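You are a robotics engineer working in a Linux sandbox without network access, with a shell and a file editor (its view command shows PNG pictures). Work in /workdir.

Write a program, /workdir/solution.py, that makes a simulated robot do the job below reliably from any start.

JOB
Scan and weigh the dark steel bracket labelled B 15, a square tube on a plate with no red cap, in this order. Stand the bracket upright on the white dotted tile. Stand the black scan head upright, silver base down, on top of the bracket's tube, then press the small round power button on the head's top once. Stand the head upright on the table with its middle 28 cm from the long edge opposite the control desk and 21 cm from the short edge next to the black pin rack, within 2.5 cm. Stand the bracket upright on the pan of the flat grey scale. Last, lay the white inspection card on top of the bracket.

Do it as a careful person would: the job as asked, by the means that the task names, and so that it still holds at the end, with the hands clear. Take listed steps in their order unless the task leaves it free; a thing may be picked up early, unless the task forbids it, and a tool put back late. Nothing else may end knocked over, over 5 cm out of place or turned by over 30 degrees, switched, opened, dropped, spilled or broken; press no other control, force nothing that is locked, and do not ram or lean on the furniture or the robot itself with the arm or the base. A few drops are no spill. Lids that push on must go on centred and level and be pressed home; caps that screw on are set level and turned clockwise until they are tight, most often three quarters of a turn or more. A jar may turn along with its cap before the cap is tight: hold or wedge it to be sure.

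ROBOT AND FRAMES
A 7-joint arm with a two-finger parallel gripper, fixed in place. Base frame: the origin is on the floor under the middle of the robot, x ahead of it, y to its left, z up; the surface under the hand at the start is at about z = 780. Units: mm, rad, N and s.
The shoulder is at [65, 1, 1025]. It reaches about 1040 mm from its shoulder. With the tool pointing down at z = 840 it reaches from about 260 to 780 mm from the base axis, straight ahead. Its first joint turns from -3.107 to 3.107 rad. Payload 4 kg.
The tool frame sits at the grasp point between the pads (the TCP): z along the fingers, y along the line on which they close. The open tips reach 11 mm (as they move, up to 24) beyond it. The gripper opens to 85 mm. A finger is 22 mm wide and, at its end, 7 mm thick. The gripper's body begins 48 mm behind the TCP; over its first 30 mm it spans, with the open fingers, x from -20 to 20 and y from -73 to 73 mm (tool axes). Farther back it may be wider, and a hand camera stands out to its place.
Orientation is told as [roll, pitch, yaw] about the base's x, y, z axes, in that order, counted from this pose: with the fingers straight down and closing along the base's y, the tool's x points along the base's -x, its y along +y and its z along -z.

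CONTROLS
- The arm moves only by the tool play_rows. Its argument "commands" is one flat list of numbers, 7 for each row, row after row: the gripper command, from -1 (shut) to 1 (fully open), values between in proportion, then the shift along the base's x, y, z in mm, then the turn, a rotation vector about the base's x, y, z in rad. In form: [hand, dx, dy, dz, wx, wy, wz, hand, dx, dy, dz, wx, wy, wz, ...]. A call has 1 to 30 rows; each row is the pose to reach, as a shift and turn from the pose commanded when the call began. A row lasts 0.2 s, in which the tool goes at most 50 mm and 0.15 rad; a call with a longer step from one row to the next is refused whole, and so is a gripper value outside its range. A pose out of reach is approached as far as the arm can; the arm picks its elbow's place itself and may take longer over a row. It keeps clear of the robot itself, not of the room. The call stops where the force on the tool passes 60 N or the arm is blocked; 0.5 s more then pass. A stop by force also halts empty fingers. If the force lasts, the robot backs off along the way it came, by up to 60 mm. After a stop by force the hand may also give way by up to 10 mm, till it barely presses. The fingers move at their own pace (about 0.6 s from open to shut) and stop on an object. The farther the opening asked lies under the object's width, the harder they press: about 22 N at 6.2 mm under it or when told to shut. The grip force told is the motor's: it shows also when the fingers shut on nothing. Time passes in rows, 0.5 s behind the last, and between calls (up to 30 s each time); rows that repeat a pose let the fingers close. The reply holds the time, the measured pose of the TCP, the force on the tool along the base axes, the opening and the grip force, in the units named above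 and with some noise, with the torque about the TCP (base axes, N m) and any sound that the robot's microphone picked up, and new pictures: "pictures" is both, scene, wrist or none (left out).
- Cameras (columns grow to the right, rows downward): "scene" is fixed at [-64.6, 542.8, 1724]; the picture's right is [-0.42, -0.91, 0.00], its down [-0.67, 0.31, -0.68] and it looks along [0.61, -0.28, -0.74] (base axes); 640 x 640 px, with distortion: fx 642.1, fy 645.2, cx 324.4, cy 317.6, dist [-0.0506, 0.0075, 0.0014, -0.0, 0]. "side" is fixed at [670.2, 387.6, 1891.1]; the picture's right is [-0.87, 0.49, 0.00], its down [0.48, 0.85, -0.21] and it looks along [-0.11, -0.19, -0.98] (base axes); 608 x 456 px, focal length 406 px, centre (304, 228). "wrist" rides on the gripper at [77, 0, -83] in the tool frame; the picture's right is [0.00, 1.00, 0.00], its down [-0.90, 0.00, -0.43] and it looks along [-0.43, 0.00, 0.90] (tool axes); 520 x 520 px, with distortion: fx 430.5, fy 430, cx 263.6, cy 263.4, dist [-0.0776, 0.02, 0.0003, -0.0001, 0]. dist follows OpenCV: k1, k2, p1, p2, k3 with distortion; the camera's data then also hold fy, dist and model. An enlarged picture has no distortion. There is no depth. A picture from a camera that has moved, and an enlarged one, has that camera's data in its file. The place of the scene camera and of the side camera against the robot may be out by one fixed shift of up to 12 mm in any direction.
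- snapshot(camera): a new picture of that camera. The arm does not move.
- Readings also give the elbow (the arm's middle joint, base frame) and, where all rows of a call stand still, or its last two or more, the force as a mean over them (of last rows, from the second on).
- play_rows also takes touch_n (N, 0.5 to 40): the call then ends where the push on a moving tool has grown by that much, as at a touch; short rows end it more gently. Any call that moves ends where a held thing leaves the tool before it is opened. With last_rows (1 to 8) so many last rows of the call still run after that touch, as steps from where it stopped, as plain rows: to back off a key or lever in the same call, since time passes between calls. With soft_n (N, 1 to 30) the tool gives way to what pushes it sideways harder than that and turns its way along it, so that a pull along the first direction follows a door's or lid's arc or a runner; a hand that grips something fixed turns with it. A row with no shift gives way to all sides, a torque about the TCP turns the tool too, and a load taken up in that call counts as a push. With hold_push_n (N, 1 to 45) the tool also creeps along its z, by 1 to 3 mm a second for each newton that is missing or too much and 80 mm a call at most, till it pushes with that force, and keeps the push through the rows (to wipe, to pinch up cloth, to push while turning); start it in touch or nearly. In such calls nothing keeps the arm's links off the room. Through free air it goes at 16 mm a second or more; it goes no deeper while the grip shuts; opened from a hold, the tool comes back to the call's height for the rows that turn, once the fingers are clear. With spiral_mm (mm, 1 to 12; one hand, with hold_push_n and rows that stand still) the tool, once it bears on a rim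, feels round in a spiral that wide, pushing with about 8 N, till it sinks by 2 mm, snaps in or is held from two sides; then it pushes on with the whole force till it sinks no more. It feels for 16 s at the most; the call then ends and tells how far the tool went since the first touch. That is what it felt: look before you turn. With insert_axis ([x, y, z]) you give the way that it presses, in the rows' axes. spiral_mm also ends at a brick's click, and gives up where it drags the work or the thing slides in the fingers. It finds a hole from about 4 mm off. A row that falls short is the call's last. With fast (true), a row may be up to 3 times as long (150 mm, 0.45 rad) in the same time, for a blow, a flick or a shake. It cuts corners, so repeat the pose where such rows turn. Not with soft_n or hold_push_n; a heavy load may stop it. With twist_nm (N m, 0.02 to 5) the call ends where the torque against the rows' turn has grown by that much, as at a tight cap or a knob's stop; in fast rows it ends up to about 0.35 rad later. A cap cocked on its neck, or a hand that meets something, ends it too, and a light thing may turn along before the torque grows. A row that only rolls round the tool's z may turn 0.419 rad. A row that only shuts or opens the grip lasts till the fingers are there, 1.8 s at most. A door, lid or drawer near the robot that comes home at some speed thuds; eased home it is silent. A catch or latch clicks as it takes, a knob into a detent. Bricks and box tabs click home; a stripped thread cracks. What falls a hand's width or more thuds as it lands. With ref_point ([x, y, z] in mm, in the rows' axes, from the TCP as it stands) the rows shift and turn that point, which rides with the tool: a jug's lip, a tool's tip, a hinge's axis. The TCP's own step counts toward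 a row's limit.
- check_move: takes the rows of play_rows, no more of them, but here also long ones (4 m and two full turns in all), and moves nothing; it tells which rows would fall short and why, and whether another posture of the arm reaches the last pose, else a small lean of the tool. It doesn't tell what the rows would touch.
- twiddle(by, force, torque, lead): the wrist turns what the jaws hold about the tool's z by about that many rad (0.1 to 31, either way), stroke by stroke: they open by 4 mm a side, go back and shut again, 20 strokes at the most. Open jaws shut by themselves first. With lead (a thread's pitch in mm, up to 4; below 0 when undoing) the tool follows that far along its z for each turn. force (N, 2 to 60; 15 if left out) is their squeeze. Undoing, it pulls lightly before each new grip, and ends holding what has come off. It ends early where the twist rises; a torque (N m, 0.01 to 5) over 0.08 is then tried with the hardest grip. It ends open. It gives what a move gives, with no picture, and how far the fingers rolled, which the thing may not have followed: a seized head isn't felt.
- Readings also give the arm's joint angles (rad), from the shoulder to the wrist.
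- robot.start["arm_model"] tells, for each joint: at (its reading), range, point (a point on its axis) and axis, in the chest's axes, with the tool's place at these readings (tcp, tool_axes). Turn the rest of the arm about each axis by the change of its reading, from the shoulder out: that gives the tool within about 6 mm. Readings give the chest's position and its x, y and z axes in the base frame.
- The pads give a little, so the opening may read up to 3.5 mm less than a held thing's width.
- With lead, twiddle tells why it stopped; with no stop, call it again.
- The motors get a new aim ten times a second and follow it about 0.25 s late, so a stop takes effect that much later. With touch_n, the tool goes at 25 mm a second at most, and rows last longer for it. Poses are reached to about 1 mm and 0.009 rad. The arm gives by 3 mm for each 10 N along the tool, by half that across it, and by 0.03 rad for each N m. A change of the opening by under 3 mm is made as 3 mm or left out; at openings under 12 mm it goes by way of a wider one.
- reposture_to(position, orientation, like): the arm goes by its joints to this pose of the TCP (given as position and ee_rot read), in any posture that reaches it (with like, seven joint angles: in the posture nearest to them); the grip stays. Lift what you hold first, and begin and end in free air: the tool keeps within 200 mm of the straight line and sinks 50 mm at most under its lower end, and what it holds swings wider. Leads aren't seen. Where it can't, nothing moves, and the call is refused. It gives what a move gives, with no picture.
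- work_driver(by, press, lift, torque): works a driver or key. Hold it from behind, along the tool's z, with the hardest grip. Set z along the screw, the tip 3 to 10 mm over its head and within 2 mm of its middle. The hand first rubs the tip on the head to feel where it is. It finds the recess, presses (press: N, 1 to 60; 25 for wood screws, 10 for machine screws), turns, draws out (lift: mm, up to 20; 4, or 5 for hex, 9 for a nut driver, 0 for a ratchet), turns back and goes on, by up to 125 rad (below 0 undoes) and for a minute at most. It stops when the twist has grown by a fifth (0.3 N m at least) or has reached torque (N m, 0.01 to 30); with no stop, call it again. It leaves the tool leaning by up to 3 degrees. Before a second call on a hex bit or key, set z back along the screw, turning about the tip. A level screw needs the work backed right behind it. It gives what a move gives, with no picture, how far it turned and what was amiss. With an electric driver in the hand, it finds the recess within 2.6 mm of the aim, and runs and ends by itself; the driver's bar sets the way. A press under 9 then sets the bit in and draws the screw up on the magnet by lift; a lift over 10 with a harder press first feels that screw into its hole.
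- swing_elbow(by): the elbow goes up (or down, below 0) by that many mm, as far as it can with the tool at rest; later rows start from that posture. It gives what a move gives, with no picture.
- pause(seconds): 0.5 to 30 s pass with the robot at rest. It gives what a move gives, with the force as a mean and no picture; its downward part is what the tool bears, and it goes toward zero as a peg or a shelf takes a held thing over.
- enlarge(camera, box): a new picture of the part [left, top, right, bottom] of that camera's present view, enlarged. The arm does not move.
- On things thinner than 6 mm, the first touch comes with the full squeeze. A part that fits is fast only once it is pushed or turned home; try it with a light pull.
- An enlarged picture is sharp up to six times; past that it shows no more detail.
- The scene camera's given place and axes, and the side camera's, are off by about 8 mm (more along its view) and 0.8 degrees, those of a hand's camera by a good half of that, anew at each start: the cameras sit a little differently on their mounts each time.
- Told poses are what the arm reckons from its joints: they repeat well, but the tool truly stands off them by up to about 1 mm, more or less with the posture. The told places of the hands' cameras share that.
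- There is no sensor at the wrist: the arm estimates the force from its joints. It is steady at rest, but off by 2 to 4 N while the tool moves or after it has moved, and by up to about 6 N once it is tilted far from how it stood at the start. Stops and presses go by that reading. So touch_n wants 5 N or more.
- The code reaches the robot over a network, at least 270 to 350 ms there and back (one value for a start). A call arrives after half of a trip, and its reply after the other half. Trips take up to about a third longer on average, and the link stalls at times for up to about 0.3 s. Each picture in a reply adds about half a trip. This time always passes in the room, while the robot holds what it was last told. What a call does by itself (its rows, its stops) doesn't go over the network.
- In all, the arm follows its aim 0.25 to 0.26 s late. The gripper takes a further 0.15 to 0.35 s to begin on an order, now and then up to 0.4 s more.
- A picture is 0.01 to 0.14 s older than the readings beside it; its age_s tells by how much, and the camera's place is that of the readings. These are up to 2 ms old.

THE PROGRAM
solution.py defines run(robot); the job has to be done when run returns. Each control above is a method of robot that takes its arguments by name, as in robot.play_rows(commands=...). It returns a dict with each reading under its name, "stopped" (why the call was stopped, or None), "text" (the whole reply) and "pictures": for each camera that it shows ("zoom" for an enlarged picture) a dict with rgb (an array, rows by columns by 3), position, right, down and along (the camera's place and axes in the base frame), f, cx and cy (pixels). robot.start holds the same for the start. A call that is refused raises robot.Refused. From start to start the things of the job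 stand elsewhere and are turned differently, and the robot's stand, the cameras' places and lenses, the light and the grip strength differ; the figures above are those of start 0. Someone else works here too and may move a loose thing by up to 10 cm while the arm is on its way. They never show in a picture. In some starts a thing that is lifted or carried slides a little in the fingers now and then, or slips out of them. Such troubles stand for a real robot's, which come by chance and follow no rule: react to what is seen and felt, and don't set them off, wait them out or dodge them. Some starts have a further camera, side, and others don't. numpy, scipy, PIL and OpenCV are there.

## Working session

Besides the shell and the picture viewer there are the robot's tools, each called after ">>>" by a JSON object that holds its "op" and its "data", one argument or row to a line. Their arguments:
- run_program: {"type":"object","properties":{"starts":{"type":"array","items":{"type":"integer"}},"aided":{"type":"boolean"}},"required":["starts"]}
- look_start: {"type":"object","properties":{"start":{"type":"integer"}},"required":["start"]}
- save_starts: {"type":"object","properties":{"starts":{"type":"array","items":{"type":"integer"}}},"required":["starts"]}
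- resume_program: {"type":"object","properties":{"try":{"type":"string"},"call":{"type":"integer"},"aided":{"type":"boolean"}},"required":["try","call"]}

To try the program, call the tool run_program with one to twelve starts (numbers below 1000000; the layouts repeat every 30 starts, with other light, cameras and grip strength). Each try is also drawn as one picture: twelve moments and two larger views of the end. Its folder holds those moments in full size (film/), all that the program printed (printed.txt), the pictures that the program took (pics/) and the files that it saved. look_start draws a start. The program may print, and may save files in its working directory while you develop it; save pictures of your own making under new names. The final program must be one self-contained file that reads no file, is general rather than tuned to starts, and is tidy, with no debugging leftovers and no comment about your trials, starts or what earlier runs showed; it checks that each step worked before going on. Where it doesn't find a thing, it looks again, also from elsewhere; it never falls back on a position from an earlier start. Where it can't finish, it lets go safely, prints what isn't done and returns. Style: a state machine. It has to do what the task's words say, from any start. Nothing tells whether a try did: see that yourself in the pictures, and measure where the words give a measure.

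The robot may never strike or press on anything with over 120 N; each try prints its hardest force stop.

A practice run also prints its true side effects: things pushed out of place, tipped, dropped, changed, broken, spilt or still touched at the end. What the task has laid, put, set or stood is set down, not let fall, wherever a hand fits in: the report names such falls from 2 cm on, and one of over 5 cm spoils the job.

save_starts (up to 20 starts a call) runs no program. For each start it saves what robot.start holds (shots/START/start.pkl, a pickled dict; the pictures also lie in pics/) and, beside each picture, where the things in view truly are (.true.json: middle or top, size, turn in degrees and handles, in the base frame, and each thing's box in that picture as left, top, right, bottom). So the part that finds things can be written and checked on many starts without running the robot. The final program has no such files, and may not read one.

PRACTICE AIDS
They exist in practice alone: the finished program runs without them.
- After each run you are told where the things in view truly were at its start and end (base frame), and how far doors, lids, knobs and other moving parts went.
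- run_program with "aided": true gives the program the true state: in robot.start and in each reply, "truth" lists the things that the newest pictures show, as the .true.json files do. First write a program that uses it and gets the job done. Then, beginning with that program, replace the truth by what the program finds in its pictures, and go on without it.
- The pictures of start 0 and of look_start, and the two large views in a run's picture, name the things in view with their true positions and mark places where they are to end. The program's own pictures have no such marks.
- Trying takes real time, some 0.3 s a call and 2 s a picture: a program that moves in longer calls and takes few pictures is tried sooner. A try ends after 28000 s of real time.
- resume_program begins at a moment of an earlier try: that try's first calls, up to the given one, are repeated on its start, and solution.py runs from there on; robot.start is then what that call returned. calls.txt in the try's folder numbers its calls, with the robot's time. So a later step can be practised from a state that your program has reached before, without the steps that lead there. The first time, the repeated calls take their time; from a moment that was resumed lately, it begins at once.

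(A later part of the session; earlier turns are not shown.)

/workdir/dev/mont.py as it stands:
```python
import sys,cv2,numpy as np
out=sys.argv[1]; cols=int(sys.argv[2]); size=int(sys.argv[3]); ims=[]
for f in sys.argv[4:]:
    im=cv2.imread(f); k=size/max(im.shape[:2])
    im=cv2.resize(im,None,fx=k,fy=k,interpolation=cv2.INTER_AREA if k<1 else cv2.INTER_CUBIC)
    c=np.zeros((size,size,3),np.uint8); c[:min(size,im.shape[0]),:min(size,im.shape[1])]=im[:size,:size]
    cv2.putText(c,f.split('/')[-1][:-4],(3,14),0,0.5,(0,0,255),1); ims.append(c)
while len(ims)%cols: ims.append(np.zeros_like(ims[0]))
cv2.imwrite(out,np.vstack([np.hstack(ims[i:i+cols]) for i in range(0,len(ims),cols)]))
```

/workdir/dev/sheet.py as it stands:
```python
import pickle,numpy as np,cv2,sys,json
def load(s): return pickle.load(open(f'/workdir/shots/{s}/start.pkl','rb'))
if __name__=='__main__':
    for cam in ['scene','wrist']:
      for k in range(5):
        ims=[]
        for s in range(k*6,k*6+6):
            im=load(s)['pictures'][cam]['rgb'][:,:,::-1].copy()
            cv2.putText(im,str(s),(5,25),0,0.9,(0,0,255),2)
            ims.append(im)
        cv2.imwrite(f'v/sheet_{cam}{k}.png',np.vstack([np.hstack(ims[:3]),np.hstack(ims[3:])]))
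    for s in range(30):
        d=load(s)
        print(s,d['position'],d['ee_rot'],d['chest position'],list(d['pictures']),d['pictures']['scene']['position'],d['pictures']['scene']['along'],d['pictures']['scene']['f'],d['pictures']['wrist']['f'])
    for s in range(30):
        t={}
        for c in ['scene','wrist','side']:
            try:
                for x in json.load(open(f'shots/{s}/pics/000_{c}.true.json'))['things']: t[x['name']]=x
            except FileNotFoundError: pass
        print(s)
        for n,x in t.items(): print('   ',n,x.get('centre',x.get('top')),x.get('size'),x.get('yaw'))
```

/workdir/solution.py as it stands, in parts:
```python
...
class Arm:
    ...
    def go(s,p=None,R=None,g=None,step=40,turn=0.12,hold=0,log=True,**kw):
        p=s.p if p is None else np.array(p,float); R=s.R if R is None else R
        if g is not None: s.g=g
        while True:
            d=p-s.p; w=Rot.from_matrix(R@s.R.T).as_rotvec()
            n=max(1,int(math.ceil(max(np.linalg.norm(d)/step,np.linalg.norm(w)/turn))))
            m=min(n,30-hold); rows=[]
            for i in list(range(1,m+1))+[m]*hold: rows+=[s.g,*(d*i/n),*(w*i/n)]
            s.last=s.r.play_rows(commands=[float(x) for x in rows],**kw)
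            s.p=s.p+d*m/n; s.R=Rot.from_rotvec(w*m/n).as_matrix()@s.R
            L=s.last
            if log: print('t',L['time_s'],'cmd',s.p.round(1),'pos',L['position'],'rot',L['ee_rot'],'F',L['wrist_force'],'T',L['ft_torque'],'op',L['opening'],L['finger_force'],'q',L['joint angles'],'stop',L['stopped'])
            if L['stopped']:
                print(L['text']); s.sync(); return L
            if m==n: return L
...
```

View /workdir/v/a.png

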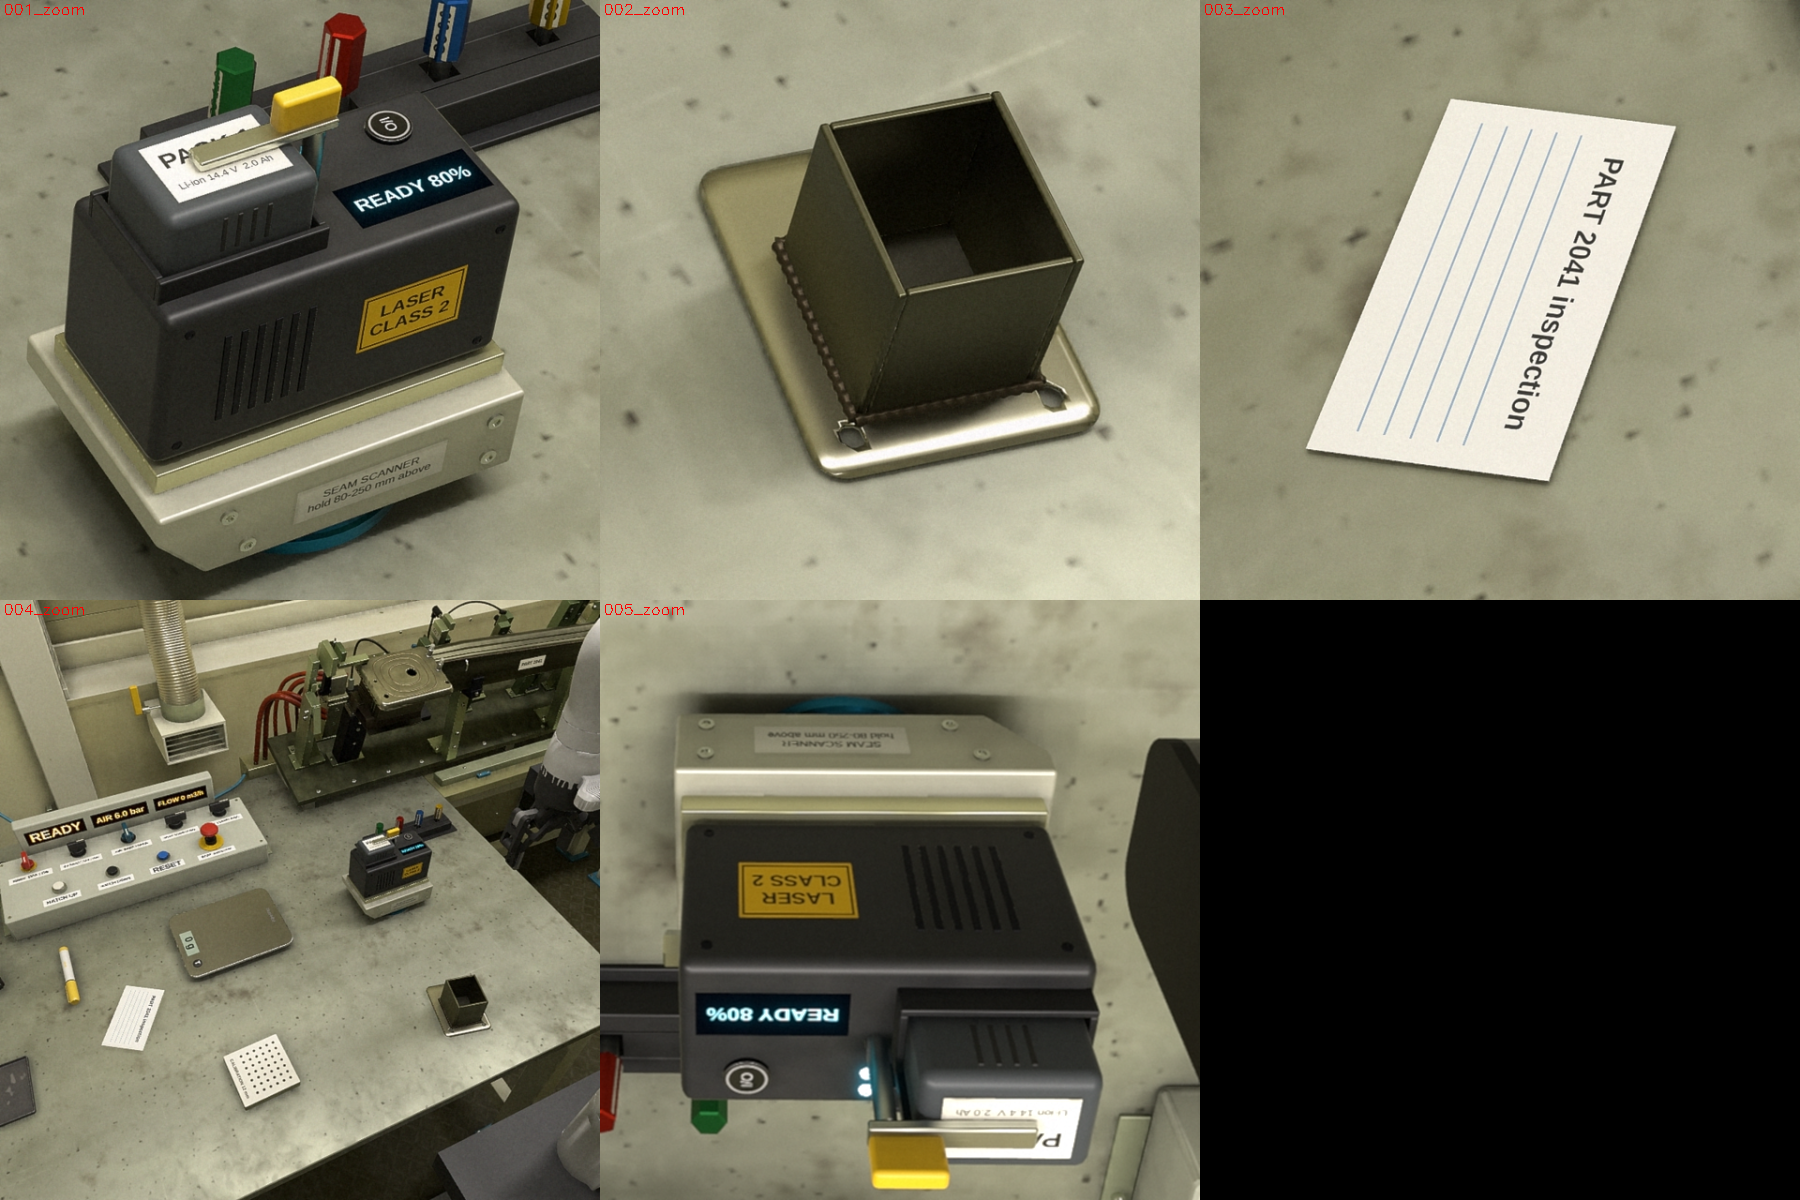

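View /workdir/v/b.png

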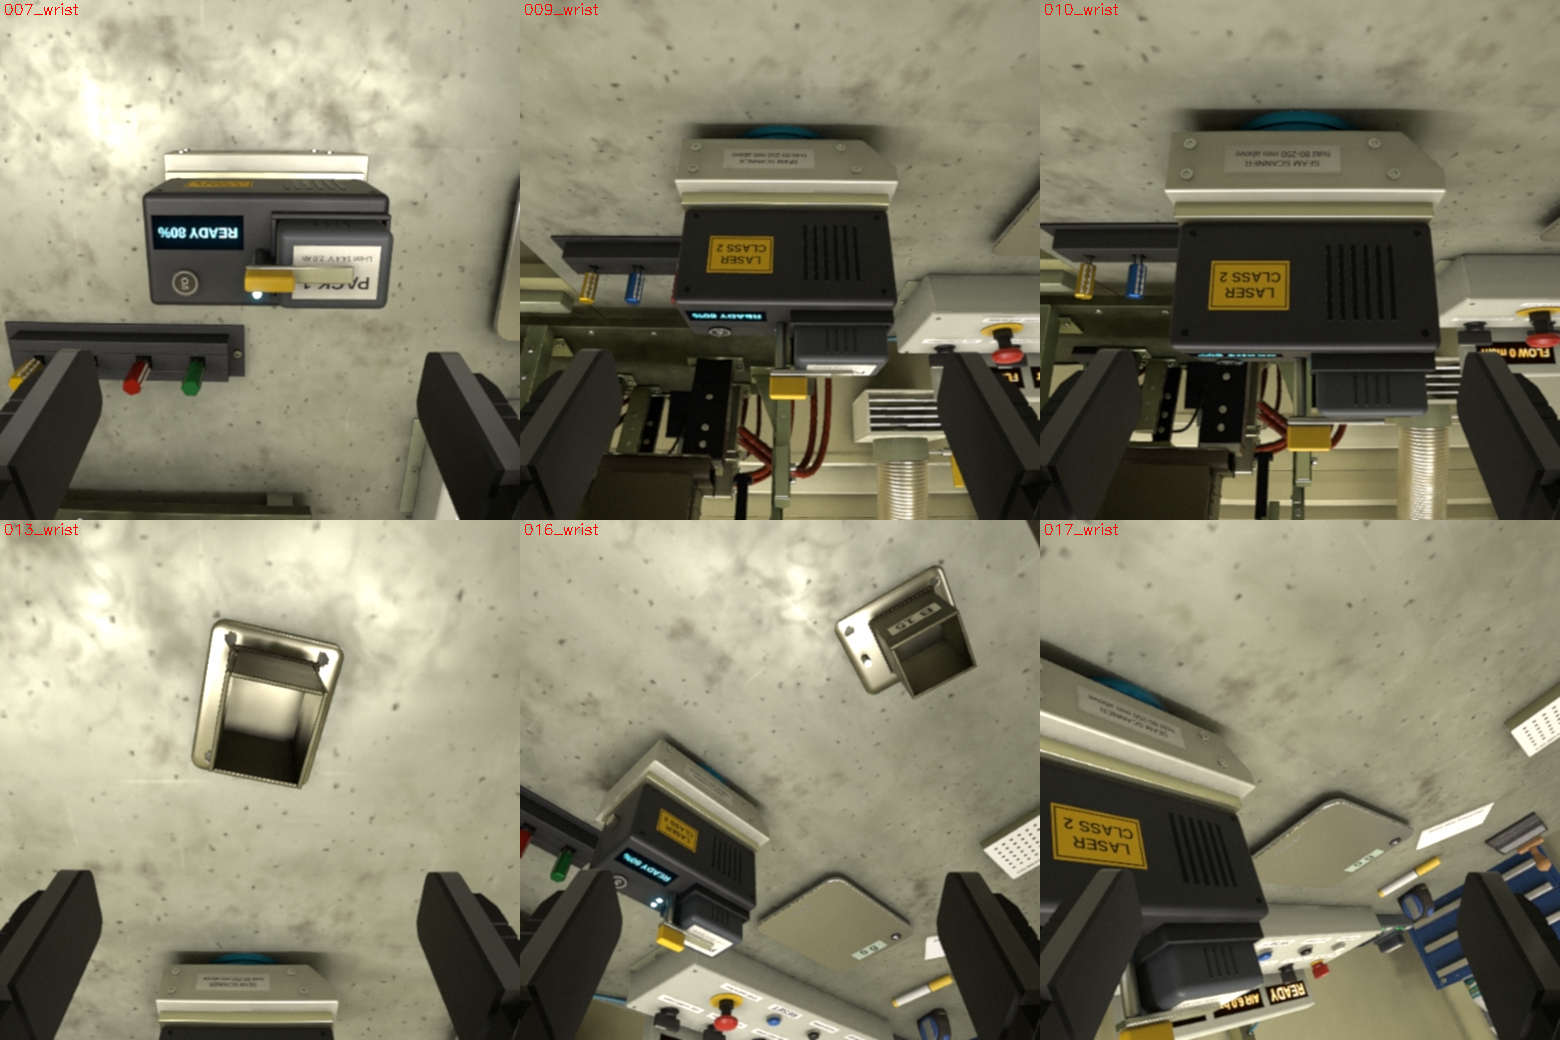

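```bash
cd /workdir; cat > dev/kin0.py <<'E'
import sys; sys.path.insert(0,'/workdir/dev')
from lib0 import *
from sheet import load
def rodr(a,t):
    K=np.array([[0,-a[2],a[1]],[a[2],0,-a[0]],[-a[1],a[0],0]])
    return np.eye(3)+math.sin(t)*K+(1-math.cos(t))*K@K
class Kin:
    def __init__(s,st):
        m=st['arm_model']; C=np.array(st['chest axes']).T; c=np.array(st['chest position'])
        s.at=np.array(m['at']); s.rng=np.array(m['range'])
        s.pt=np.array(m['point'])@C.T+c; s.ax=np.array(m['axis'])@C.T; s.ax/=np.linalg.norm(s.ax,axis=1)[:,None]
        s.tcp=C@np.array(m['tcp'])+c; s.R=C@np.array(m['tool_axes']).T
    def fk(s,q):
        R=np.eye(3); t=np.zeros(3); P=[];A=[]
        for i in range(7):
            P.append(R@s.pt[i]+t); A.append(R@s.ax[i])
            Ri=rodr(s.ax[i],q[i]-s.at[i]); t=t+R@(s.pt[i]-Ri@s.pt[i]); R=R@Ri
        return R@s.tcp+t,R@s.R,np.array(P),np.array(A)
if __name__=='__main__':
    np.set_printoptions(precision=3,suppress=True)
    for n in (0,7):
        k=Kin(load(n))
        for x in k.fk(np.zeros(7)): print(x)
    print(k.fk([0,0.3,0,1.5,0,1.34,1.57])[:2])
    for n in range(30): print(n,load(n)['joint angles'],load(n)['elbow'])
E
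python3 dev/kin0.py
```

```text
[  60.122    1.425 2069.448]
[[-1. -0.  0.]
 [ 0. -1. -0.]
 [ 0. -0.  1.]]
[[  60.      -0.024  896.4  ]
 [  60.019   -5.361 1024.8  ]
 [  59.998  -11.729 1235.199]
 [  60.038   -5.324 1445.579]
 [  60.063    1.032 1654.072]
 [  60.108    1.17  1759.948]
 [  60.114    1.399 1927.347]]
[[ 0.  0.  1.]
 [ 0.  1.  0.]
 [-0.  0. -1.]
 [ 0.  1.  0.]
 [-0.  0. -1.]
 [ 0.  1.  0.]
 [-0.  0. -1.]]
[  60.279    1.095 2069.336]
[[-1. -0.  0.]
 [ 0. -1. -0.]
 [ 0. -0.  1.]]
[[  60.1     -0.324  896.4  ]
 [  60.078   -5.7   1024.8  ]
 [  60.07   -12.104 1235.181]
 [  60.169   -5.708 1445.544]
 [  60.209    0.688 1653.964]
 [  60.168    0.874 1759.836]
 [  60.171    1.057 1927.336]]
[[ 0.  0.  1.]
 [ 0.  1.  0.]
 [-0.  0. -1.]
 [ 0.  1.  0.]
 [-0.  0. -1.]
 [ 0.  1.  0.]
 [-0.  0. -1.]]
(array([ 491.003,    0.808, 1045.821]), array([[ 0.001,  1.   ,  0.001],
       [ 1.   , -0.001, -0.   ],
       [-0.   ,  0.001, -1.   ]]))
0 [1.794, -0.503, 1.222, 1.604, 0.475, 1.707, 2.594] [113.0, -190.2, 1396.0]
1 [0.354, 0.021, -0.099, 1.478, 0.002, 1.642, 2.684] [69.8, -2.1, 1445.0]
2 [-1.969, -0.476, -1.262, 1.557, -0.459, 1.723, -2.475] [127.9, 187.0, 1396.0]
3 [1.997, -0.374, 1.293, 1.398, 0.372, 1.831, 2.517] [130.1, -131.0, 1419.1]
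4 [-1.969, -0.469, -1.264, 1.527, -0.456, 1.745, -2.485] [127.1, 184.1, 1397.0]
5 [1.986, -0.209, 1.398, 1.449, 0.208, 1.726, 2.583] [103.2, -70.0, 1438.0]
6 [0.012, 0.215, -0.597, 1.389, 0.119, 1.573, 2.543] [146.0, -4.9, 1436.8]
7 [0.763, 0.248, -0.028, 1.225, 0.007, 1.669, 2.353] [138.0, 67.0, 1433.1]
8 [1.054, 0.065, 0.093, 1.361, -0.005, 1.714, 2.178] [78.0, 20.8, 1444.9]
9 [0.716, 0.054, 0.0, 1.281, 0.0, 1.805, 2.426] [81.0, 10.9, 1444.9]
10 [1.943, -0.494, 1.21, 1.529, 0.468, 1.775, 2.466] [139.0, -177.2, 1398.0]
11 [0.525, 0.033, 0.009, 1.353, 0.0, 1.754, 2.625] [75.1, 1.9, 1445.0]
12 [1.391, 0.119, -0.03, 1.539, 0.003, 1.485, 1.721] [74.1, 48.1, 1443.0]
13 [0.967, 0.063, -0.021, 1.468, 0.002, 1.611, 2.152] [79.1, 18.1, 1445.0]
14 [-0.103, 0.284, -0.702, 1.354, 0.18, 1.569, 2.562] [172.0, -19.1, 1430.1]
15 [1.108, 0.082, 0.035, 1.309, -0.003, 1.751, 2.068] [80.0, 28.9, 1444.0]
16 [-0.054, 0.01, 0.162, 1.438, 0.0, 1.695, -2.925] [65.0, -6.1, 1446.0]
17 [0.518, 0.037, 0.007, 1.33, 0.0, 1.777, 2.63] [75.9, 3.2, 1444.9]
18 [1.901, -0.456, 1.227, 1.381, 0.45, 1.89, 2.58] [127.0, -167.0, 1404.9]
19 [0.232, 0.222, 0.585, 1.443, -0.122, 1.513, -2.794] [155.1, 15.9, 1435.1]
20 [0.223, 0.475, -0.471, 1.063, 0.209, 1.648, 2.508] [245.9, 36.1, 1399.9]
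21 [1.922, -0.506, 1.22, 1.609, 0.478, 1.703, 2.463] [137.0, -184.0, 1396.0]
22 [0.396, 0.024, 0.021, 1.367, 0.0, 1.751, 2.766] [72.0, -1.1, 1444.9]
23 [0.745, 0.241, 0.019, 1.236, -0.003, 1.665, 2.414] [137.0, 64.0, 1432.9]
24 [0.942, 0.058, 0.0, 1.464, -0.002, 1.62, 2.199] [77.8, 16.0, 1444.9]
25 [-0.86, 0.644, -1.475, 1.395, 0.646, 1.655, 2.613] [212.8, -194.9, 1364.8]
26 [0.859, 0.051, -0.009, 1.588, 0.0, 1.503, 2.272] [78.2, 13.0, 1445.1]
27 [-0.279, 0.037, 0.461, 1.365, -0.016, 1.744, -2.405] [76.0, -11.0, 1445.1]
28 [0.922, 0.058, -0.028, 1.562, 0.002, 1.522, 2.194] [79.1, 16.0, 1445.1]
29 [0.883, 0.548, 1.707, 1.588, -0.543, 1.625, -2.328] [212.0, 165.0, 1381.0]
```

```bash
cd /workdir; cat > dev/lib1.py <<'E'
import numpy as np, cv2, math, time, pickle
from scipy.spatial.transform import Rotation as Rot
np.set_printoptions(precision=3,suppress=True,linewidth=200)
R0 = np.diag([-1.0, 1.0, -1.0])
def rot_of(ee): return Rot.from_euler('xyz', ee).as_matrix() @ R0
def ee_of(R): return Rot.from_matrix(R @ R0).as_euler('xyz')
def rodr(a,t):
    K=np.array([[0,-a[2],a[1]],[a[2],0,-a[0]],[-a[1],a[0],0]])
    return np.eye(3)+math.sin(t)*K+(1-math.cos(t))*K@K
def Rz(a): return rodr([0,0,1],a)
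def Ry(a): return rodr([0,1,0],a)
def Rx(a): return rodr([1,0,0],a)
def logR(R): return cv2.Rodrigues(R)[0].ravel() if np.trace(R)>-0.9 and np.trace(R)<2.99 else Rot.from_matrix(R).as_rotvec()
D=math.radians
class Kin:
    def __init__(s,st):
        m=st['arm_model']; C=np.array(st['chest axes']).T; c=np.array(st['chest position'])
        s.at=np.array(m['at']); s.rng=np.array(m['range'])
        s.pt=np.array(m['point'])@C.T+c; s.ax=np.array(m['axis'])@C.T; s.ax/=np.linalg.norm(s.ax,axis=1)[:,None]
        s.tcp=C@np.array(m['tcp'])+c; s.R=Rot.from_matrix(C@np.array(m['tool_axes']).T).as_matrix()
    def fk(s,q):
        R=np.eye(3); t=np.zeros(3); P=[];A=[]
        for i in range(7):
            P.append(R@s.pt[i]+t); A.append(R@s.ax[i])
            Ri=rodr(s.ax[i],q[i]-s.at[i]); t=t+R@(s.pt[i]-Ri@s.pt[i]); R=R@Ri
        return R@s.tcp+t,R@s.R,np.array(P),np.array(A)
    def ik(s,p,R,q,n=40):
        q=np.array(q,float)
        for _ in range(n):
            pp,RR,P,A=s.fk(q); e=np.r_[(p-pp)/300,logR(R@RR.T)]
            if np.abs(e).max()<1e-3: return q,True
            J=np.vstack([np.cross(A,pp-P).T/300,A.T])
            dq=J.T@np.linalg.solve(J@J.T+1e-3*np.eye(6),e)
            q=np.clip(q+dq*min(1,0.4/np.abs(dq).max()),s.rng[:,0],s.rng[:,1])
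        return q,False
    def canon(s,p,R):
        w=p-309.5*R[:,2]-[60,0,1024.8]; d=np.linalg.norm(w); az=math.atan2(w[1],w[0])
        c=np.clip((d*d-420.8**2-314.3**2)/(2*420.8*314.3),-1,1); q4=math.acos(c)
        q2=math.atan2(math.hypot(w[0],w[1]),w[2])-math.atan2(314.3*math.sin(q4),420.8+314.3*c)
        M=(Rz(az)@Ry(q2+q4)).T@R@Rz(math.pi)
        a,b,c=Rot.from_matrix(M).as_euler('ZYZ')
        if abs(a)>math.pi/2: a,b,c=a-math.copysign(math.pi,a),-b,c-math.copysign(math.pi,c)
        return np.array([az,q2,0,q4,-a,b,-c])
CAMP=np.array([77.,0,-83]); CAMR=np.array([[0,1,0],[-0.903,0,-0.43],[-0.43,0,0.903]]).T
class Arm:
    def __init__(s, robot):
        s.r=robot; s.last=robot.start
        s.kin=Kin(robot.start) if 'arm_model' in robot.start else Kin(pickle.load(open('/workdir/shots/0/start.pkl','rb')))
        s.sync(); s.g=1.0 if s.last['opening']>80 else -1.0
    def sync(s):
        s.p=np.array(s.last['position'],float); s.R=rot_of(s.last['ee_rot'])
    def show(s,tag=''):
        L=s.last
        print(tag,'t',L['time_s'],'err',(np.array(L['position'])-s.p).round(1),'pos',L['position'],'rot',np.degrees(L['ee_rot']).round(1),'F',L['wrist_force'],'T',L['ft_torque'],'op',L['opening'],L['finger_force'],'q',np.round(L['joint angles'],2),'stop',L['stopped'])
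    def jump(s,p,R,like=None):
        p=np.array(p,float)
        q=s.kin.canon(p,R) if like is None else like
        s.last=s.r.reposture_to(position=[float(x) for x in p],orientation=[float(x) for x in ee_of(R)],like=[float(x) for x in np.clip(q,-3.05,3.05)])
        s.p,s.R=p,R; s.show('jump')
    def go(s,p=None,R=None,g=None,step=40,turn=0.12,hold=0,log=True,**kw):
        p=s.p if p is None else np.array(p,float); R=s.R if R is None else R
        if g is not None: s.g=g
        while True:
            d=p-s.p; w=Rot.from_matrix(R@s.R.T).as_rotvec()
            n=max(1,int(math.ceil(max(np.linalg.norm(d)/step,np.linalg.norm(w)/turn))))
            m=min(n,30-hold); rows=[]
            for i in list(range(1,m+1))+[m]*hold: rows+=[s.g,*(d*i/n),*(w*i/n)]
            L=s.last=s.r.play_rows(commands=[float(x) for x in rows],**kw)
            s.p=s.p+d*m/n; s.R=Rot.from_rotvec(w*m/n).as_matrix()@s.R
            if log: s.show()
            extra=[l for l in L['text'].split('\n') if l.split(':')[0] not in ('time_s','position','ee_rot','wrist_force','ft_torque','opening','finger_force','joint angles','elbow','chest position','chest axes','joints allow a turn about the tool\'s z of')]
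            if extra: print('   TEXT',extra,[k for k in L if k not in s.r.start])
            if L['stopped'] or np.linalg.norm(np.array(L['position'])-s.p)>8:
                s.sync(); return L
            if m==n: return L
    def by(s,d,**kw): return s.go(s.p+np.array(d,float),**kw)
def view(target,dist,yaw,lean):
    """tool pose with the camera axis through target; lean>0 turns the view toward the camera side"""
    R=Rz(yaw)@Ry(lean)@R0
    return np.array(target,float)-dist*(R@CAMR[:,2])-R@CAMP,R
E
cat dev/lib1.py > solution.py; cat >> solution.py <<'E'
def run(robot):
    a=Arm(robot)
    T={t['name']:t for t in robot.start['truth']}
    tile=np.array(T['calibration tile']['centre']); head=np.array(T['black scan head']['centre']); br=np.array(T['welded bracket']['centre'])
    a.jump([400,200,1100],Rz(D(180))@R0)
    for yaw,lean in ((120,0),(220,0),(220,25),(310,0),(310,25),(220,-15)):
        a.go(*view(tile,260,D(yaw),D(lean)),pictures='wrist')
    a.jump([400,200,1150],Rz(D(180))@R0)
    a.go(*view(br,250,D(180),D(25)),pictures='wrist')
    robot.enlarge(camera='wrist',box=[140,140,380,380])
    a.go(*view(br,250,D(168),D(-10)),pictures='wrist')
    robot.enlarge(camera='wrist',box=[140,140,380,380])
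    a.go(*view(br,250,D(78),D(-15)),pictures='wrist')
    robot.enlarge(camera='wrist',box=[140,140,380,380])
    a.go([450,50,1100],Rz(D(180))@R0)
    a.go(*view(head+[0,0,50],260,D(180),D(25)),pictures='wrist')
    robot.enlarge(camera='wrist',box=[80,80,440,440])
    a.go(*view(head+[0,0,50],280,D(180),D(55)),pictures='wrist')
    robot.enlarge(camera='wrist',box=[80,80,440,440])
    a.go([450,50,1100],Rz(D(180))@R0)
    a.go([500,-50,1100],Rz(D(90))@R0)
    a.go(*view(head+[0,0,0],300,D(90),D(-30)),pictures='wrist')
    robot.enlarge(camera='wrist',box=[80,80,440,440])
    a.go([450,-50,1100],Rz(D(90))@R0)
    a.go([450,50,1100],Rz(D(200))@R0)
    a.go([450,200,1100],Rz(D(270))@R0)
    a.go(*view(head+[0,0,0],300,D(270),D(-30)),pictures='wrist')
    robot.enlarge(camera='wrist',box=[80,80,440,440])
    a.go([450,200,1100],Rz(D(270))@R0)
    a.go([200,400,1050],Rz(D(270))@R0,pictures='both')
E
```

```text
(no output)
```

>>> {"op": "run_program", "data": {
  "starts": [0],
  "aided": true
}}

```text
start 0: the program ran to its end; ended at 78 s after 30 calls; force stops 0; side effects: none; picture: runs/004_start0/film.png
truly, at the start (base frame, mm): welded bracket middle [359.0, 51.0, 815.0], turned -12.0 degrees; calibration tile middle [392.0, 429.0, 788.0], turned -178.0 degrees; black scan head middle [656.0, 34.0, 868.0], turned -90.0 degrees; scan head power button middle [675.0, -14.0, 923.0], slid to -0.0 (shut 0.0, open 2.0); welding table top top [665.0, 390.0, 780.0], turned 180.0 degrees; parts scale pan top [700.0, 356.0, 798.0], turned 180.0 degrees; index card middle [591.0, 601.0, 781.0], turned 147.0 degrees; pack catch lever middle [656.0, 45.0, 964.0], turned to 0.0 degrees (shut 0.0, open 90.0); battery pack middle [656.0, 72.0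, 939.0], turned -90.0 degrees
truly, at the end (base frame, mm): welded bracket middle [359.0, 51.0, 815.0], turned -12.0 degrees; calibration tile middle [392.0, 429.0, 788.0], turned -178.0 degrees; black scan head middle [656.0, 34.0, 868.0], turned -90.0 degrees; scan head power button middle [675.0, -14.0, 923.0], slid to -0.0 (shut 0.0, open 2.0); welding table top top [665.0, 390.0, 780.0], turned 180.0 degrees; parts scale pan top [700.0, 356.0, 798.0], turned 180.0 degrees; index card middle [591.0, 601.0, 781.0], turned 147.0 degrees
truly, parts that move: scan head power button slides from 0 (shut) to 2 (open) mm: -0 at the start, -0 to -0 on the way, -0 at the end; pack catch lever turns from 0 (shut) to 90 (open) degrees: 0 at the start, 0 to 0 on the way, 0 at the end; parts scale tare button slides from 0 (shut) to 2 (open) mm: -0 at the start, -0 to -0 on the way, -0 at the end; near clamp arm turns from 0 (shut) to 55 (open) degrees: -0.3 at the start, -0.3 to -0.3 on the way, -0.3 at the end; emergency stop button slides from 0 (shut) to 8 (open) mm: 0 at the start, 0 to 0 on the way, 0 at the end; far clamp lever turns from 0 (shut) to 90 (open) degrees: 0 at the start, 0 to 0 on the way, 0 at the end
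.3   1.8  -0.14  1.19 -0.15] stop None
 t 40.0 err [-0.4 -0.3  0.4] pos [344.8, -14.3, 945.4] rot [ -0.1 -15.2  77.7] F [0.9, 1.9, -0.4] T [-0.32, -0.21, 0.16] op 85.3 0.1 q [ 0.2   0.09  0.59  2.18 -0.38  0.96 -1.16] stop None
 t 44.4 err [ 0.  -0.1  0.4] pos [450.0, 49.9, 1100.4] rot [   0.1    0.  -180. ] F [-1.8, -0.5, -1.5] T [0.22, -0.44, 0.08] op 85.3 0.0 q [ 0.4   0.19  0.34  1.48 -0.06  1.48 -0.06] stop None
 t 46.4 err [0.3 0.1 0.2] pos [623.7, 34.1, 1070.5] rot [   0.    25.  -179.9] F [2.4, 1.2, -2.6] T [-0.17, 0.02, 0.0] op 85.3 0.1 q [ 0.31  0.31  0.33  1.51 -0.12  0.9   0.04] stop None
 t 51.8 err [-0.1  0.3 -0.2] pos [541.7, 34.3, 1050.8] rot [   0.    55.1 -179.8] F [2.8, 3.5, 0.5] T [-0.45, 0.25, -0.09] op 85.3 0.0 q [ 1.38  0.77  2.02  2.36 -1.74  0.97  1.52] stop None
 t 54.9 err [-0.4 -0.2 -0.1] pos [449.6, 49.8, 1099.9] rot [  0.1   0.1 179.9] F [0.4, 1.5, -0.7] T [-0.24, 0.02, 0.04] op 85.3 0.1 q [ 1.08  0.7   1.84  1.5  -0.68  1.79  0.66] stop None
 t 58.4 err [-0.4  0.1 -0.4] pos [499.6, -49.9, 1099.6] rot [ 0.1  0.  89.7] F [-0.4, 2.0, -1.8] T [-0.12, -0.11, 0.13] op 85.3 0.0 q [ 0.69  0.71  1.66  1.34 -0.73  1.81 -0.77] stop None
 t 60.2 err [-0.3  0.1 -0.4] pos [655.7, -104.9, 1004.3] rot [  0.5 -30.   89.7] F [-1.2, 0.7, 0.3] T [-0.2, -0.25, 0.06] op 85.3 0.1 q [-0.13  1.04  1.08  0.68 -1.3   2.04 -0.98] stop None
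 t 62.8 err [-0.6  0.2  0. ] pos [449.4, -49.8, 1100.0] rot [-0.4 -0.3 90. ] F [2.4, -0.4, -0.8] T [0.07, 0.23, 0.19] op 85.3 0.1 q [ 0.85  0.58  1.71  1.51 -0.59  1.7  -0.77] stop None
 t 66.8 err [ 0.   0.4 -0.2] pos [450.0, 50.4, 1099.8] rot [   0.1    0.  -159.8] F [-0.4, -0.7, -0.5] T [0.07, -0.18, 0.07] op 85.3 0.1 q [ 1.    0.31  1.2   1.5  -0.29  1.53  0.56] stop None
 t 69.8 err [-0.2  0.2  0.3] pos [449.8, 200.2, 1100.3] rot [ -0.1  -0.2 -90. ] F [1.0, -0.5, -1.4] T [0.04, 0.06, 0.01] op 85.3 0.2 q [ 1.04  0.36  0.86  1.34 -0.27  1.56  1.36] stop None
 t 71.9 err [ 0.4 -0.1  0.6] pos [656.4, 172.9, 1005.3] rot [ -0.1 -30.2 -90.1] F [1.0, 1.5, -3.4] T [-0.39, 0.0, -0.13] op 85.3 0.1 q [ 0.62  1.1   0.83  0.35 -0.21  1.94  1.36] stop None
 t 74.6 err [-1.1  0.4  0.1] pos [448.9, 200.4, 1100.1] rot [  0.1   0.  -89.8] F [2.9, 2.1, 0.2] T [-0.22, 0.23, 0.21] op 85.3 0.0 q [ 1.04  0.36  0.85  1.35 -0.26  1.55  1.36] stop None
 t 77.9 err [ 0.5 -0.3  0.1] pos [200.5, 399.7, 1050.1] rot [ -0.1   0.  -89.9] F [0.4, 0.5, -1.4] T [-0.2, -0.11, -0.03] op 85.3 0.0 q [ 1.73  0.32  0.7   1.53 -0.21  1.37  0.56] stop None
```

```bash
cd /workdir; cut -c1-230 runs/004_start0/printed.txt | head -16; ls runs/004_start0/pics | grep png | tr '\n' ' '; python3 dev/mont.py v/a.png 4 480 $(ls runs/004_start0/pics/*zoom*.png) $(ls runs/004_start0/pics/*scene*.png | tail -1);  python3 dev/mont.py v/b.png 6 260 $(ls runs/004_start0/pics/*wrist*.png | tail -n +2 | head -6)
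```

```text
jump t 9.8 err [-0.1  0.   0.5] pos [399.9, 200.0, 1100.5] rot [   0.2    0.1 -180. ] F [-0.4, 0.4, 0.2] T [0.08, -0.19, 0.07] op 85.3 0.0 q [ 0.54  0.19  0.01  1.47  0.    1.48 -0.53] stop None
 t 12.4 err [ 0.7 -0.2  0.1] pos [410.1, 398.7, 939.9] rot [  0.2   0.3 119.6] F [-0.6, -0.1, -0.9] T [0.02, -0.26, 0.17] op 85.3 0.0 q [ 0.93  0.61  0.14  1.36 -0.08  1.19 -1.84] stop None
 t 16.4 err [0.6 0.6 0.2] pos [419.3, 452.0, 940.0] rot [   0.1   -0.2 -140.2] F [-0.4, -0.4, -0.6] T [0.16, -0.04, 0.0] op 85.3 0.0 q [ 0.76  0.74 -0.27  1.14  0.19  1.29 -0.33] stop None
 t 18.1 err [-0.4 -0.   0.1] pos [366.6, 408.0, 940.4] rot [  -0.1   24.8 -140.2] F [2.4, 1.7, -1.0] T [-0.25, 0.38, 0.15] op 85.3 0.0 q [ 0.83  0.36 -0.22  1.91  0.44  0.51 -0.67] stop None
 t 21.8 err [ 0.4 -0.2  0.7] pos [370.0, 455.5, 940.5] rot [  0.   -0.2 -50.1] F [0.7, 0.9, 0.5] T [-0.3, 0.07, -0.07] op 85.3 0.0 q [ 0.61  0.77 -0.73  1.25  0.5   1.3   0.94] stop None
 t 23.7 err [-0.1  0.3 -0.4] pos [412.9, 404.3, 939.9] rot [ -0.1  25.  -49.9] F [0.1, -1.5, -1.8] T [0.21, 0.04, -0.01] op 85.3 0.1 q [ 0.12  0.85 -0.96  1.37  0.25  1.13  1.31] stop None
 t 27.6 err [0.1 0.3 0.6] pos [447.9, 476.2, 926.2] rot [   0.   -14.9 -140.2] F [1.5, -1.8, -0.2] T [0.16, -0.01, -0.09] op 85.3 0.0 q [ 0.81  1.13 -0.3   0.39  0.21  1.88 -0.24] stop None
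jump t 31.1 err [0.4 0.1 0.4] pos [400.4, 200.1, 1150.4] rot [  -0.2    0.  -179.8] F [0.6, 1.6, -1.4] T [-0.06, 0.07, 0.11] op 85.3 0.0 q [ 0.5   0.19 -0.03  1.31  0.    1.64 -0.53] stop None
 t 33.3 err [-0.1  0.5 -0.1] pos [326.2, 51.5, 957.2] rot [   0.    25.2 -179.9] F [0.4, 1.1, 0.9] T [-0.2, -0.13, 0.04] op 85.3 0.1 q [ 0.39 -0.25  0.02  2.49  0.33  0.51 -0.62] stop None
 t 35.9 err [ 0.3 -0.3  0. ] pos [412.9, 39.3, 950.3] rot [  0.2  -9.8 168.1] F [-0.9, 0.7, -0.3] T [-0.14, -0.27, 0.14] op 85.3 0.1 q [ 0.3   0.34  0.3   1.8  -0.14  1.19 -0.15] stop None
 t 40.0 err [-0.4 -0.3  0.4] pos [344.8, -14.3, 945.4] rot [ -0.1 -15.2  77.7] F [0.9, 1.9, -0.4] T [-0.32, -0.21, 0.16] op 85.3 0.1 q [ 0.2   0.09  0.59  2.18 -0.38  0.96 -1.16] stop None
 t 44.4 err [ 0.  -0.1  0.4] pos [450.0, 49.9, 1100.4] rot [   0.1    0.  -180. ] F [-1.8, -0.5, -1.5] T [0.22, -0.44, 0.08] op 85.3 0.0 q [ 0.4   0.19  0.34  1.48 -0.06  1.48 -0.06] stop None
 t 46.4 err [0.3 0.1 0.2] pos [623.7, 34.1, 1070.5] rot [   0.    25.  -179.9] F [2.4, 1.2, -2.6] T [-0.17, 0.02, 0.0] op 85.3 0.1 q [ 0.31  0.31  0.33  1.51 -0.12  0.9   0.04] stop None
 t 51.8 err [-0.1  0.3 -0.2] pos [541.7, 34.3, 1050.8] rot [   0.    55.1 -179.8] F [2.8, 3.5, 0.5] T [-0.45, 0.25, -0.09] op 85.3 0.0 q [ 1.38  0.77  2.02  2.36 -1.74  0.97  1.52] stop None
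 t 54.9 err [-0.4 -0.2 -0.1] pos [449.6, 49.8, 1099.9] rot [  0.1   0.1 179.9] F [0.4, 1.5, -0.7] T [-0.24, 0.02, 0.04] op 85.3 0.1 q [ 1.08  0.7   1.84  1.5  -0.68  1.79  0.66] stop None
 t 58.4 err [-0.4  0.1 -0.4] pos [499.6, -49.9, 1099.6] rot [ 0.1  0.  89.7] F [-0.4, 2.0, -1.8] T [-0.12, -0.11, 0.13] op 85.3 0.0 q [ 0.69  0.71  1.66  1.34 -0.73  1.81 -0.77] stop None
000_scene.png 000_side.png 000_wrist.png 003_wrist.png 004_wrist.png 006_wrist.png 007_wrist.png 009_wrist.png 010_wrist.png 013_wrist.png 015_zoom.png 016_wrist.png 017_zoom.png 018_wrist.png 020_zoom.png 022_wrist.png 024_zoom.png 025_wrist.png 027_zoom.png 031_wrist.png 032_zoom.png 037_wrist.png 039_zoom.png 041_scene.png 041_wrist.png 
```

View /workdir/v/a.png

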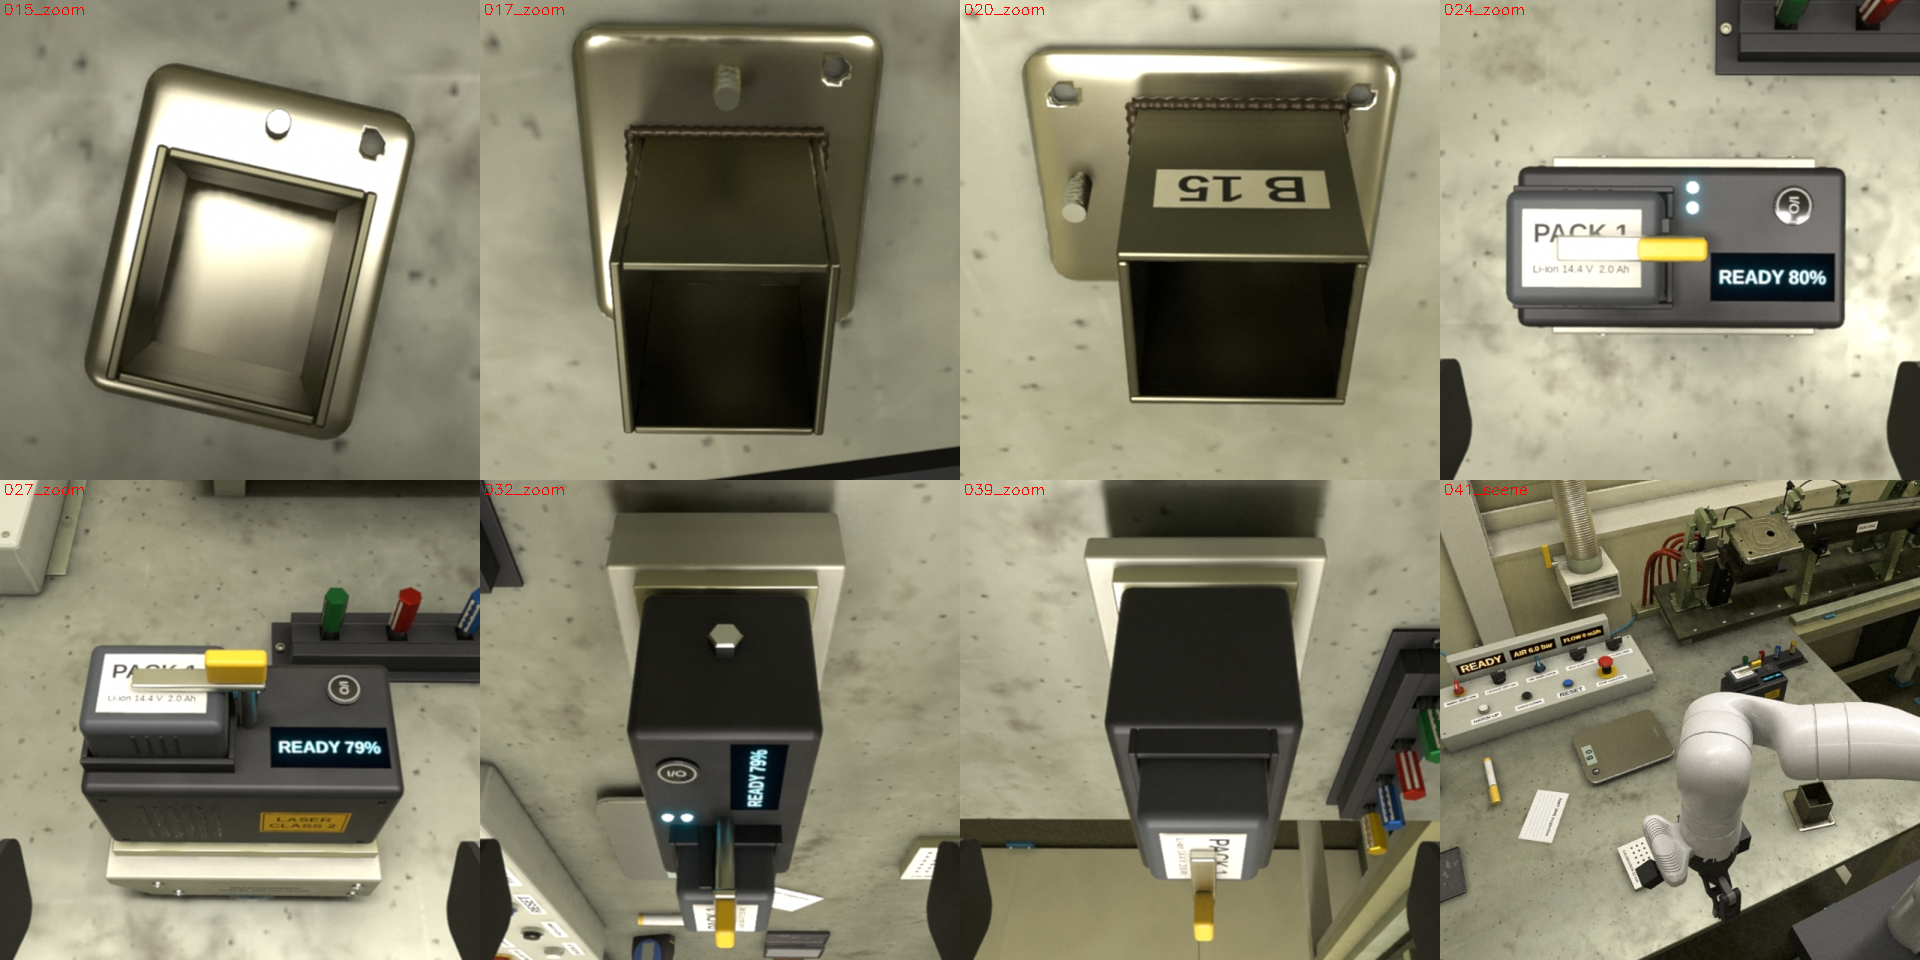

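View /workdir/v/b.png

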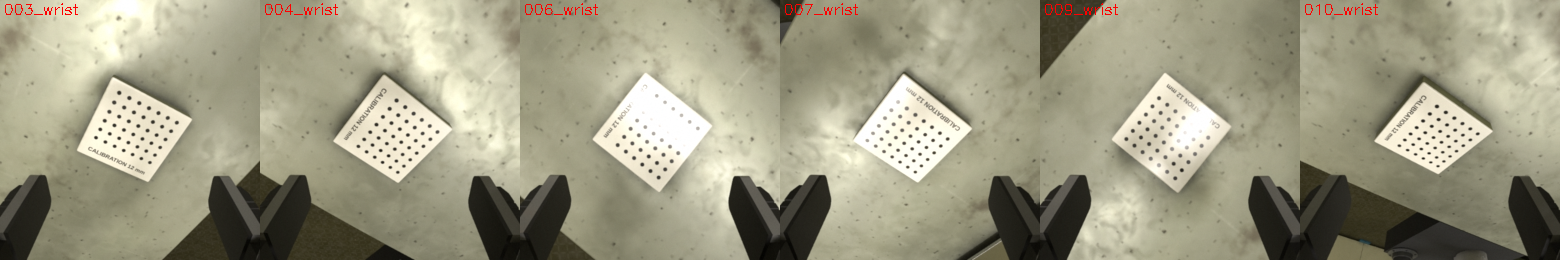

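```bash
cd /workdir; cat > dev/cam0.py <<'E'
import sys; sys.path.insert(0,'/workdir/dev')
from lib1 import *
import json,glob
class Cam:
    def __init__(s,d,corr=None):
        s.rgb=d['rgb']; s.c=np.array(d['position'],float)
        s.R=Rot.from_matrix(np.array([d['right'],d['down'],d['along']],float).T).as_matrix()
        s.f=np.array([d['f'],d.get('fy',d['f'])]); s.pp=np.array([d['cx'],d['cy']]); s.k=np.array(d.get('dist',np.zeros(5)),float)
        s.c0,s.R0=s.c,s.R
        if corr is not None: s.correct(corr)
    def correct(s,x):
        s.c=s.c0+s.R0@x[:3]; s.R=s.R0@Rot.from_rotvec(x[3:6]).as_matrix(); return s
    def proj(s,P):
        q=(np.asarray(P,float)-s.c)@s.R; x=q[...,0]/q[...,2]; y=q[...,1]/q[...,2]; r=x*x+y*y; k=s.k
        g=1+r*(k[0]+r*(k[1]+r*k[4]))
        return np.stack([x*g+2*k[2]*x*y+k[3]*(r+2*x*x),y*g+k[2]*(r+2*y*y)+2*k[3]*x*y],-1)*s.f+s.pp
    def ray(s,uv):
        K=np.array([[s.f[0],0,s.pp[0]],[0,s.f[1],s.pp[1]],[0,0,1]])
        n=cv2.undistortPoints(np.asarray(uv,float).reshape(-1,1,2),K,s.k).reshape(-1,2)
        return np.c_[n,np.ones(len(n))]@s.R.T
    def hit(s,uv,z,ax=2):
        r=s.ray(uv); return s.c+r*((z-s.c[ax])/r[:,ax])[:,None]
    def rect(s,o,ex,ey,nx,ny):
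        u,v=np.meshgrid(np.arange(nx)-(nx-1)/2,np.arange(ny)-(ny-1)/2)
        uv=s.proj(np.array(o)+u[...,None]*np.array(ex)+v[...,None]*np.array(ey)).astype(np.float32)
        return cv2.remap(s.rgb,uv[...,0],uv[...,1],cv2.INTER_CUBIC)
def pic(f):
    d=json.load(open(f[:-4]+'.json')); d['rgb']=cv2.imread(f)[:,:,::-1].copy(); return d
def grid(im,res,step=10):
    im=im[:,:,::-1].copy(); h,w=im.shape[:2]; ov=im.copy()
    for i in range(-30,31):
        x=int(round((w-1)/2+i*step/res)); y=int(round((h-1)/2-i*step/res))
        cv2.line(ov,(x,0),(x,h),(0,0,255) if i%5==0 else (255,128,0),1); cv2.line(ov,(0,y),(w,y),(0,0,255) if i%5==0 else (255,128,0),1)
    return cv2.addWeighted(im,0.7,ov,0.3,0)
E
cat > dev/t1.py <<'E'
from cam0 import *
from scipy.optimize import least_squares
fs=sorted(glob.glob('/workdir/runs/004_start0/pics/*wrist.png'))[1:7]
obs=[]
for f in fs:
    c=Cam(pic(f)); g=cv2.cvtColor(c.rgb,cv2.COLOR_RGB2GRAY)
    ok,pts=cv2.findCirclesGrid(g,(7,6))
    print(f,ok)
    if ok:
        pts=pts.reshape(-1,2); P=c.hit(pts,796)
        loc=(P-[392,429,796])@Rz(D(-178)); m=loc.mean(0); print(m,np.linalg.norm(np.diff(P[:7],axis=0),axis=1).mean())
        ij=np.round((loc-m)[:,:2]/12+[3,2.5])-[3,2.5]
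        obs.append((c,pts,ij))
def res(x):
    r=[]
    for c,pts,ij in obs:
        P=np.c_[ij*x[10],np.zeros(len(ij))]@Rz(x[9]).T+x[6:9]
        r.append((c.correct(x[:6]).proj(P)+x[11]-pts).ravel())
    return np.concatenate(r)
for off in (0,-0.5):
    s=least_squares(lambda x:res(np.r_[x,off]),[0,0,0,0,0,0,392,429,796,D(-178),12],x_scale='jac')
    print(s.x,np.degrees(s.x[[3,4,5,9]]),np.std(s.fun))
    print(np.sqrt(np.diag(np.linalg.inv(s.jac.T@s.jac)))*np.std(s.fun))
    if off==0: np.save('/workdir/dev/he0.npy',s.x[:6])
E
cd dev; python3 t1.py
```

```text
/workdir/runs/004_start0/pics/003_wrist.png True
[0.695 7.855 0.   ] 12.371286556767119
/workdir/runs/004_start0/pics/004_wrist.png True
[1.238 9.626 0.   ] 12.30267985311328
/workdir/runs/004_start0/pics/006_wrist.png False
/workdir/runs/004_start0/pics/007_wrist.png True
[-0.306 10.355  0.   ] 12.301036694537821
/workdir/runs/004_start0/pics/009_wrist.png False
/workdir/runs/004_start0/pics/010_wrist.png True
[ 1.827 10.014  0.   ] 12.315537498948876
[  0.565  -0.925  -8.601  -0.001  -0.001  -0.011 392.146 419.654 797.067  -3.106  12.685] [  -0.031   -0.077   -0.619 -177.948] 0.14612797339585878
[0.657 0.195 6.418 0.001 0.002 0.004 0.042 0.201 0.188 0.005 0.304]
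[  0.536  -0.938  -8.366   0.001  -0.002  -0.011 392.146 419.662 797.066  -3.106  12.674] [   0.031   -0.137   -0.618 -177.947] 0.1456849953799728
[0.654 0.194 6.39  0.001 0.002 0.004 0.042 0.2   0.188 0.005 0.303]
```

```bash
cd /workdir/dev; cat > t2.py <<'E'
from cam0 import *
from scipy.ndimage import map_coordinates
x=np.load('he0.npy')
fs=sorted(glob.glob('/workdir/runs/004_start0/pics/*wrist.png'))[1:7]
ims=[]
for f in fs[:2]+fs[3:4]:
    c=Cam(pic(f),x); R=Rz(D(-177.95))
    im=c.rect([392,429,797.07],R[:,0]*0.2,-R[:,1]*0.2,601,601); ims.append(grid(im,0.2))
    g=im.mean(2)
    for prof in (g[60:90].mean(0),g[:,60:80].mean(1)):
        d=np.gradient(prof); print((np.argmax(d[:100])-300)*0.2,(500+np.argmin(d[500:])-300)*0.2)
cv2.imwrite('../v/a.png',np.hstack(ims))
E
python3 t2.py
```

```text
-52.400000000000006 52.400000000000006
-53.800000000000004 50.800000000000004
-52.800000000000004 52.0
-52.800000000000004 51.800000000000004
-51.800000000000004 52.6
-53.0 51.800000000000004
```

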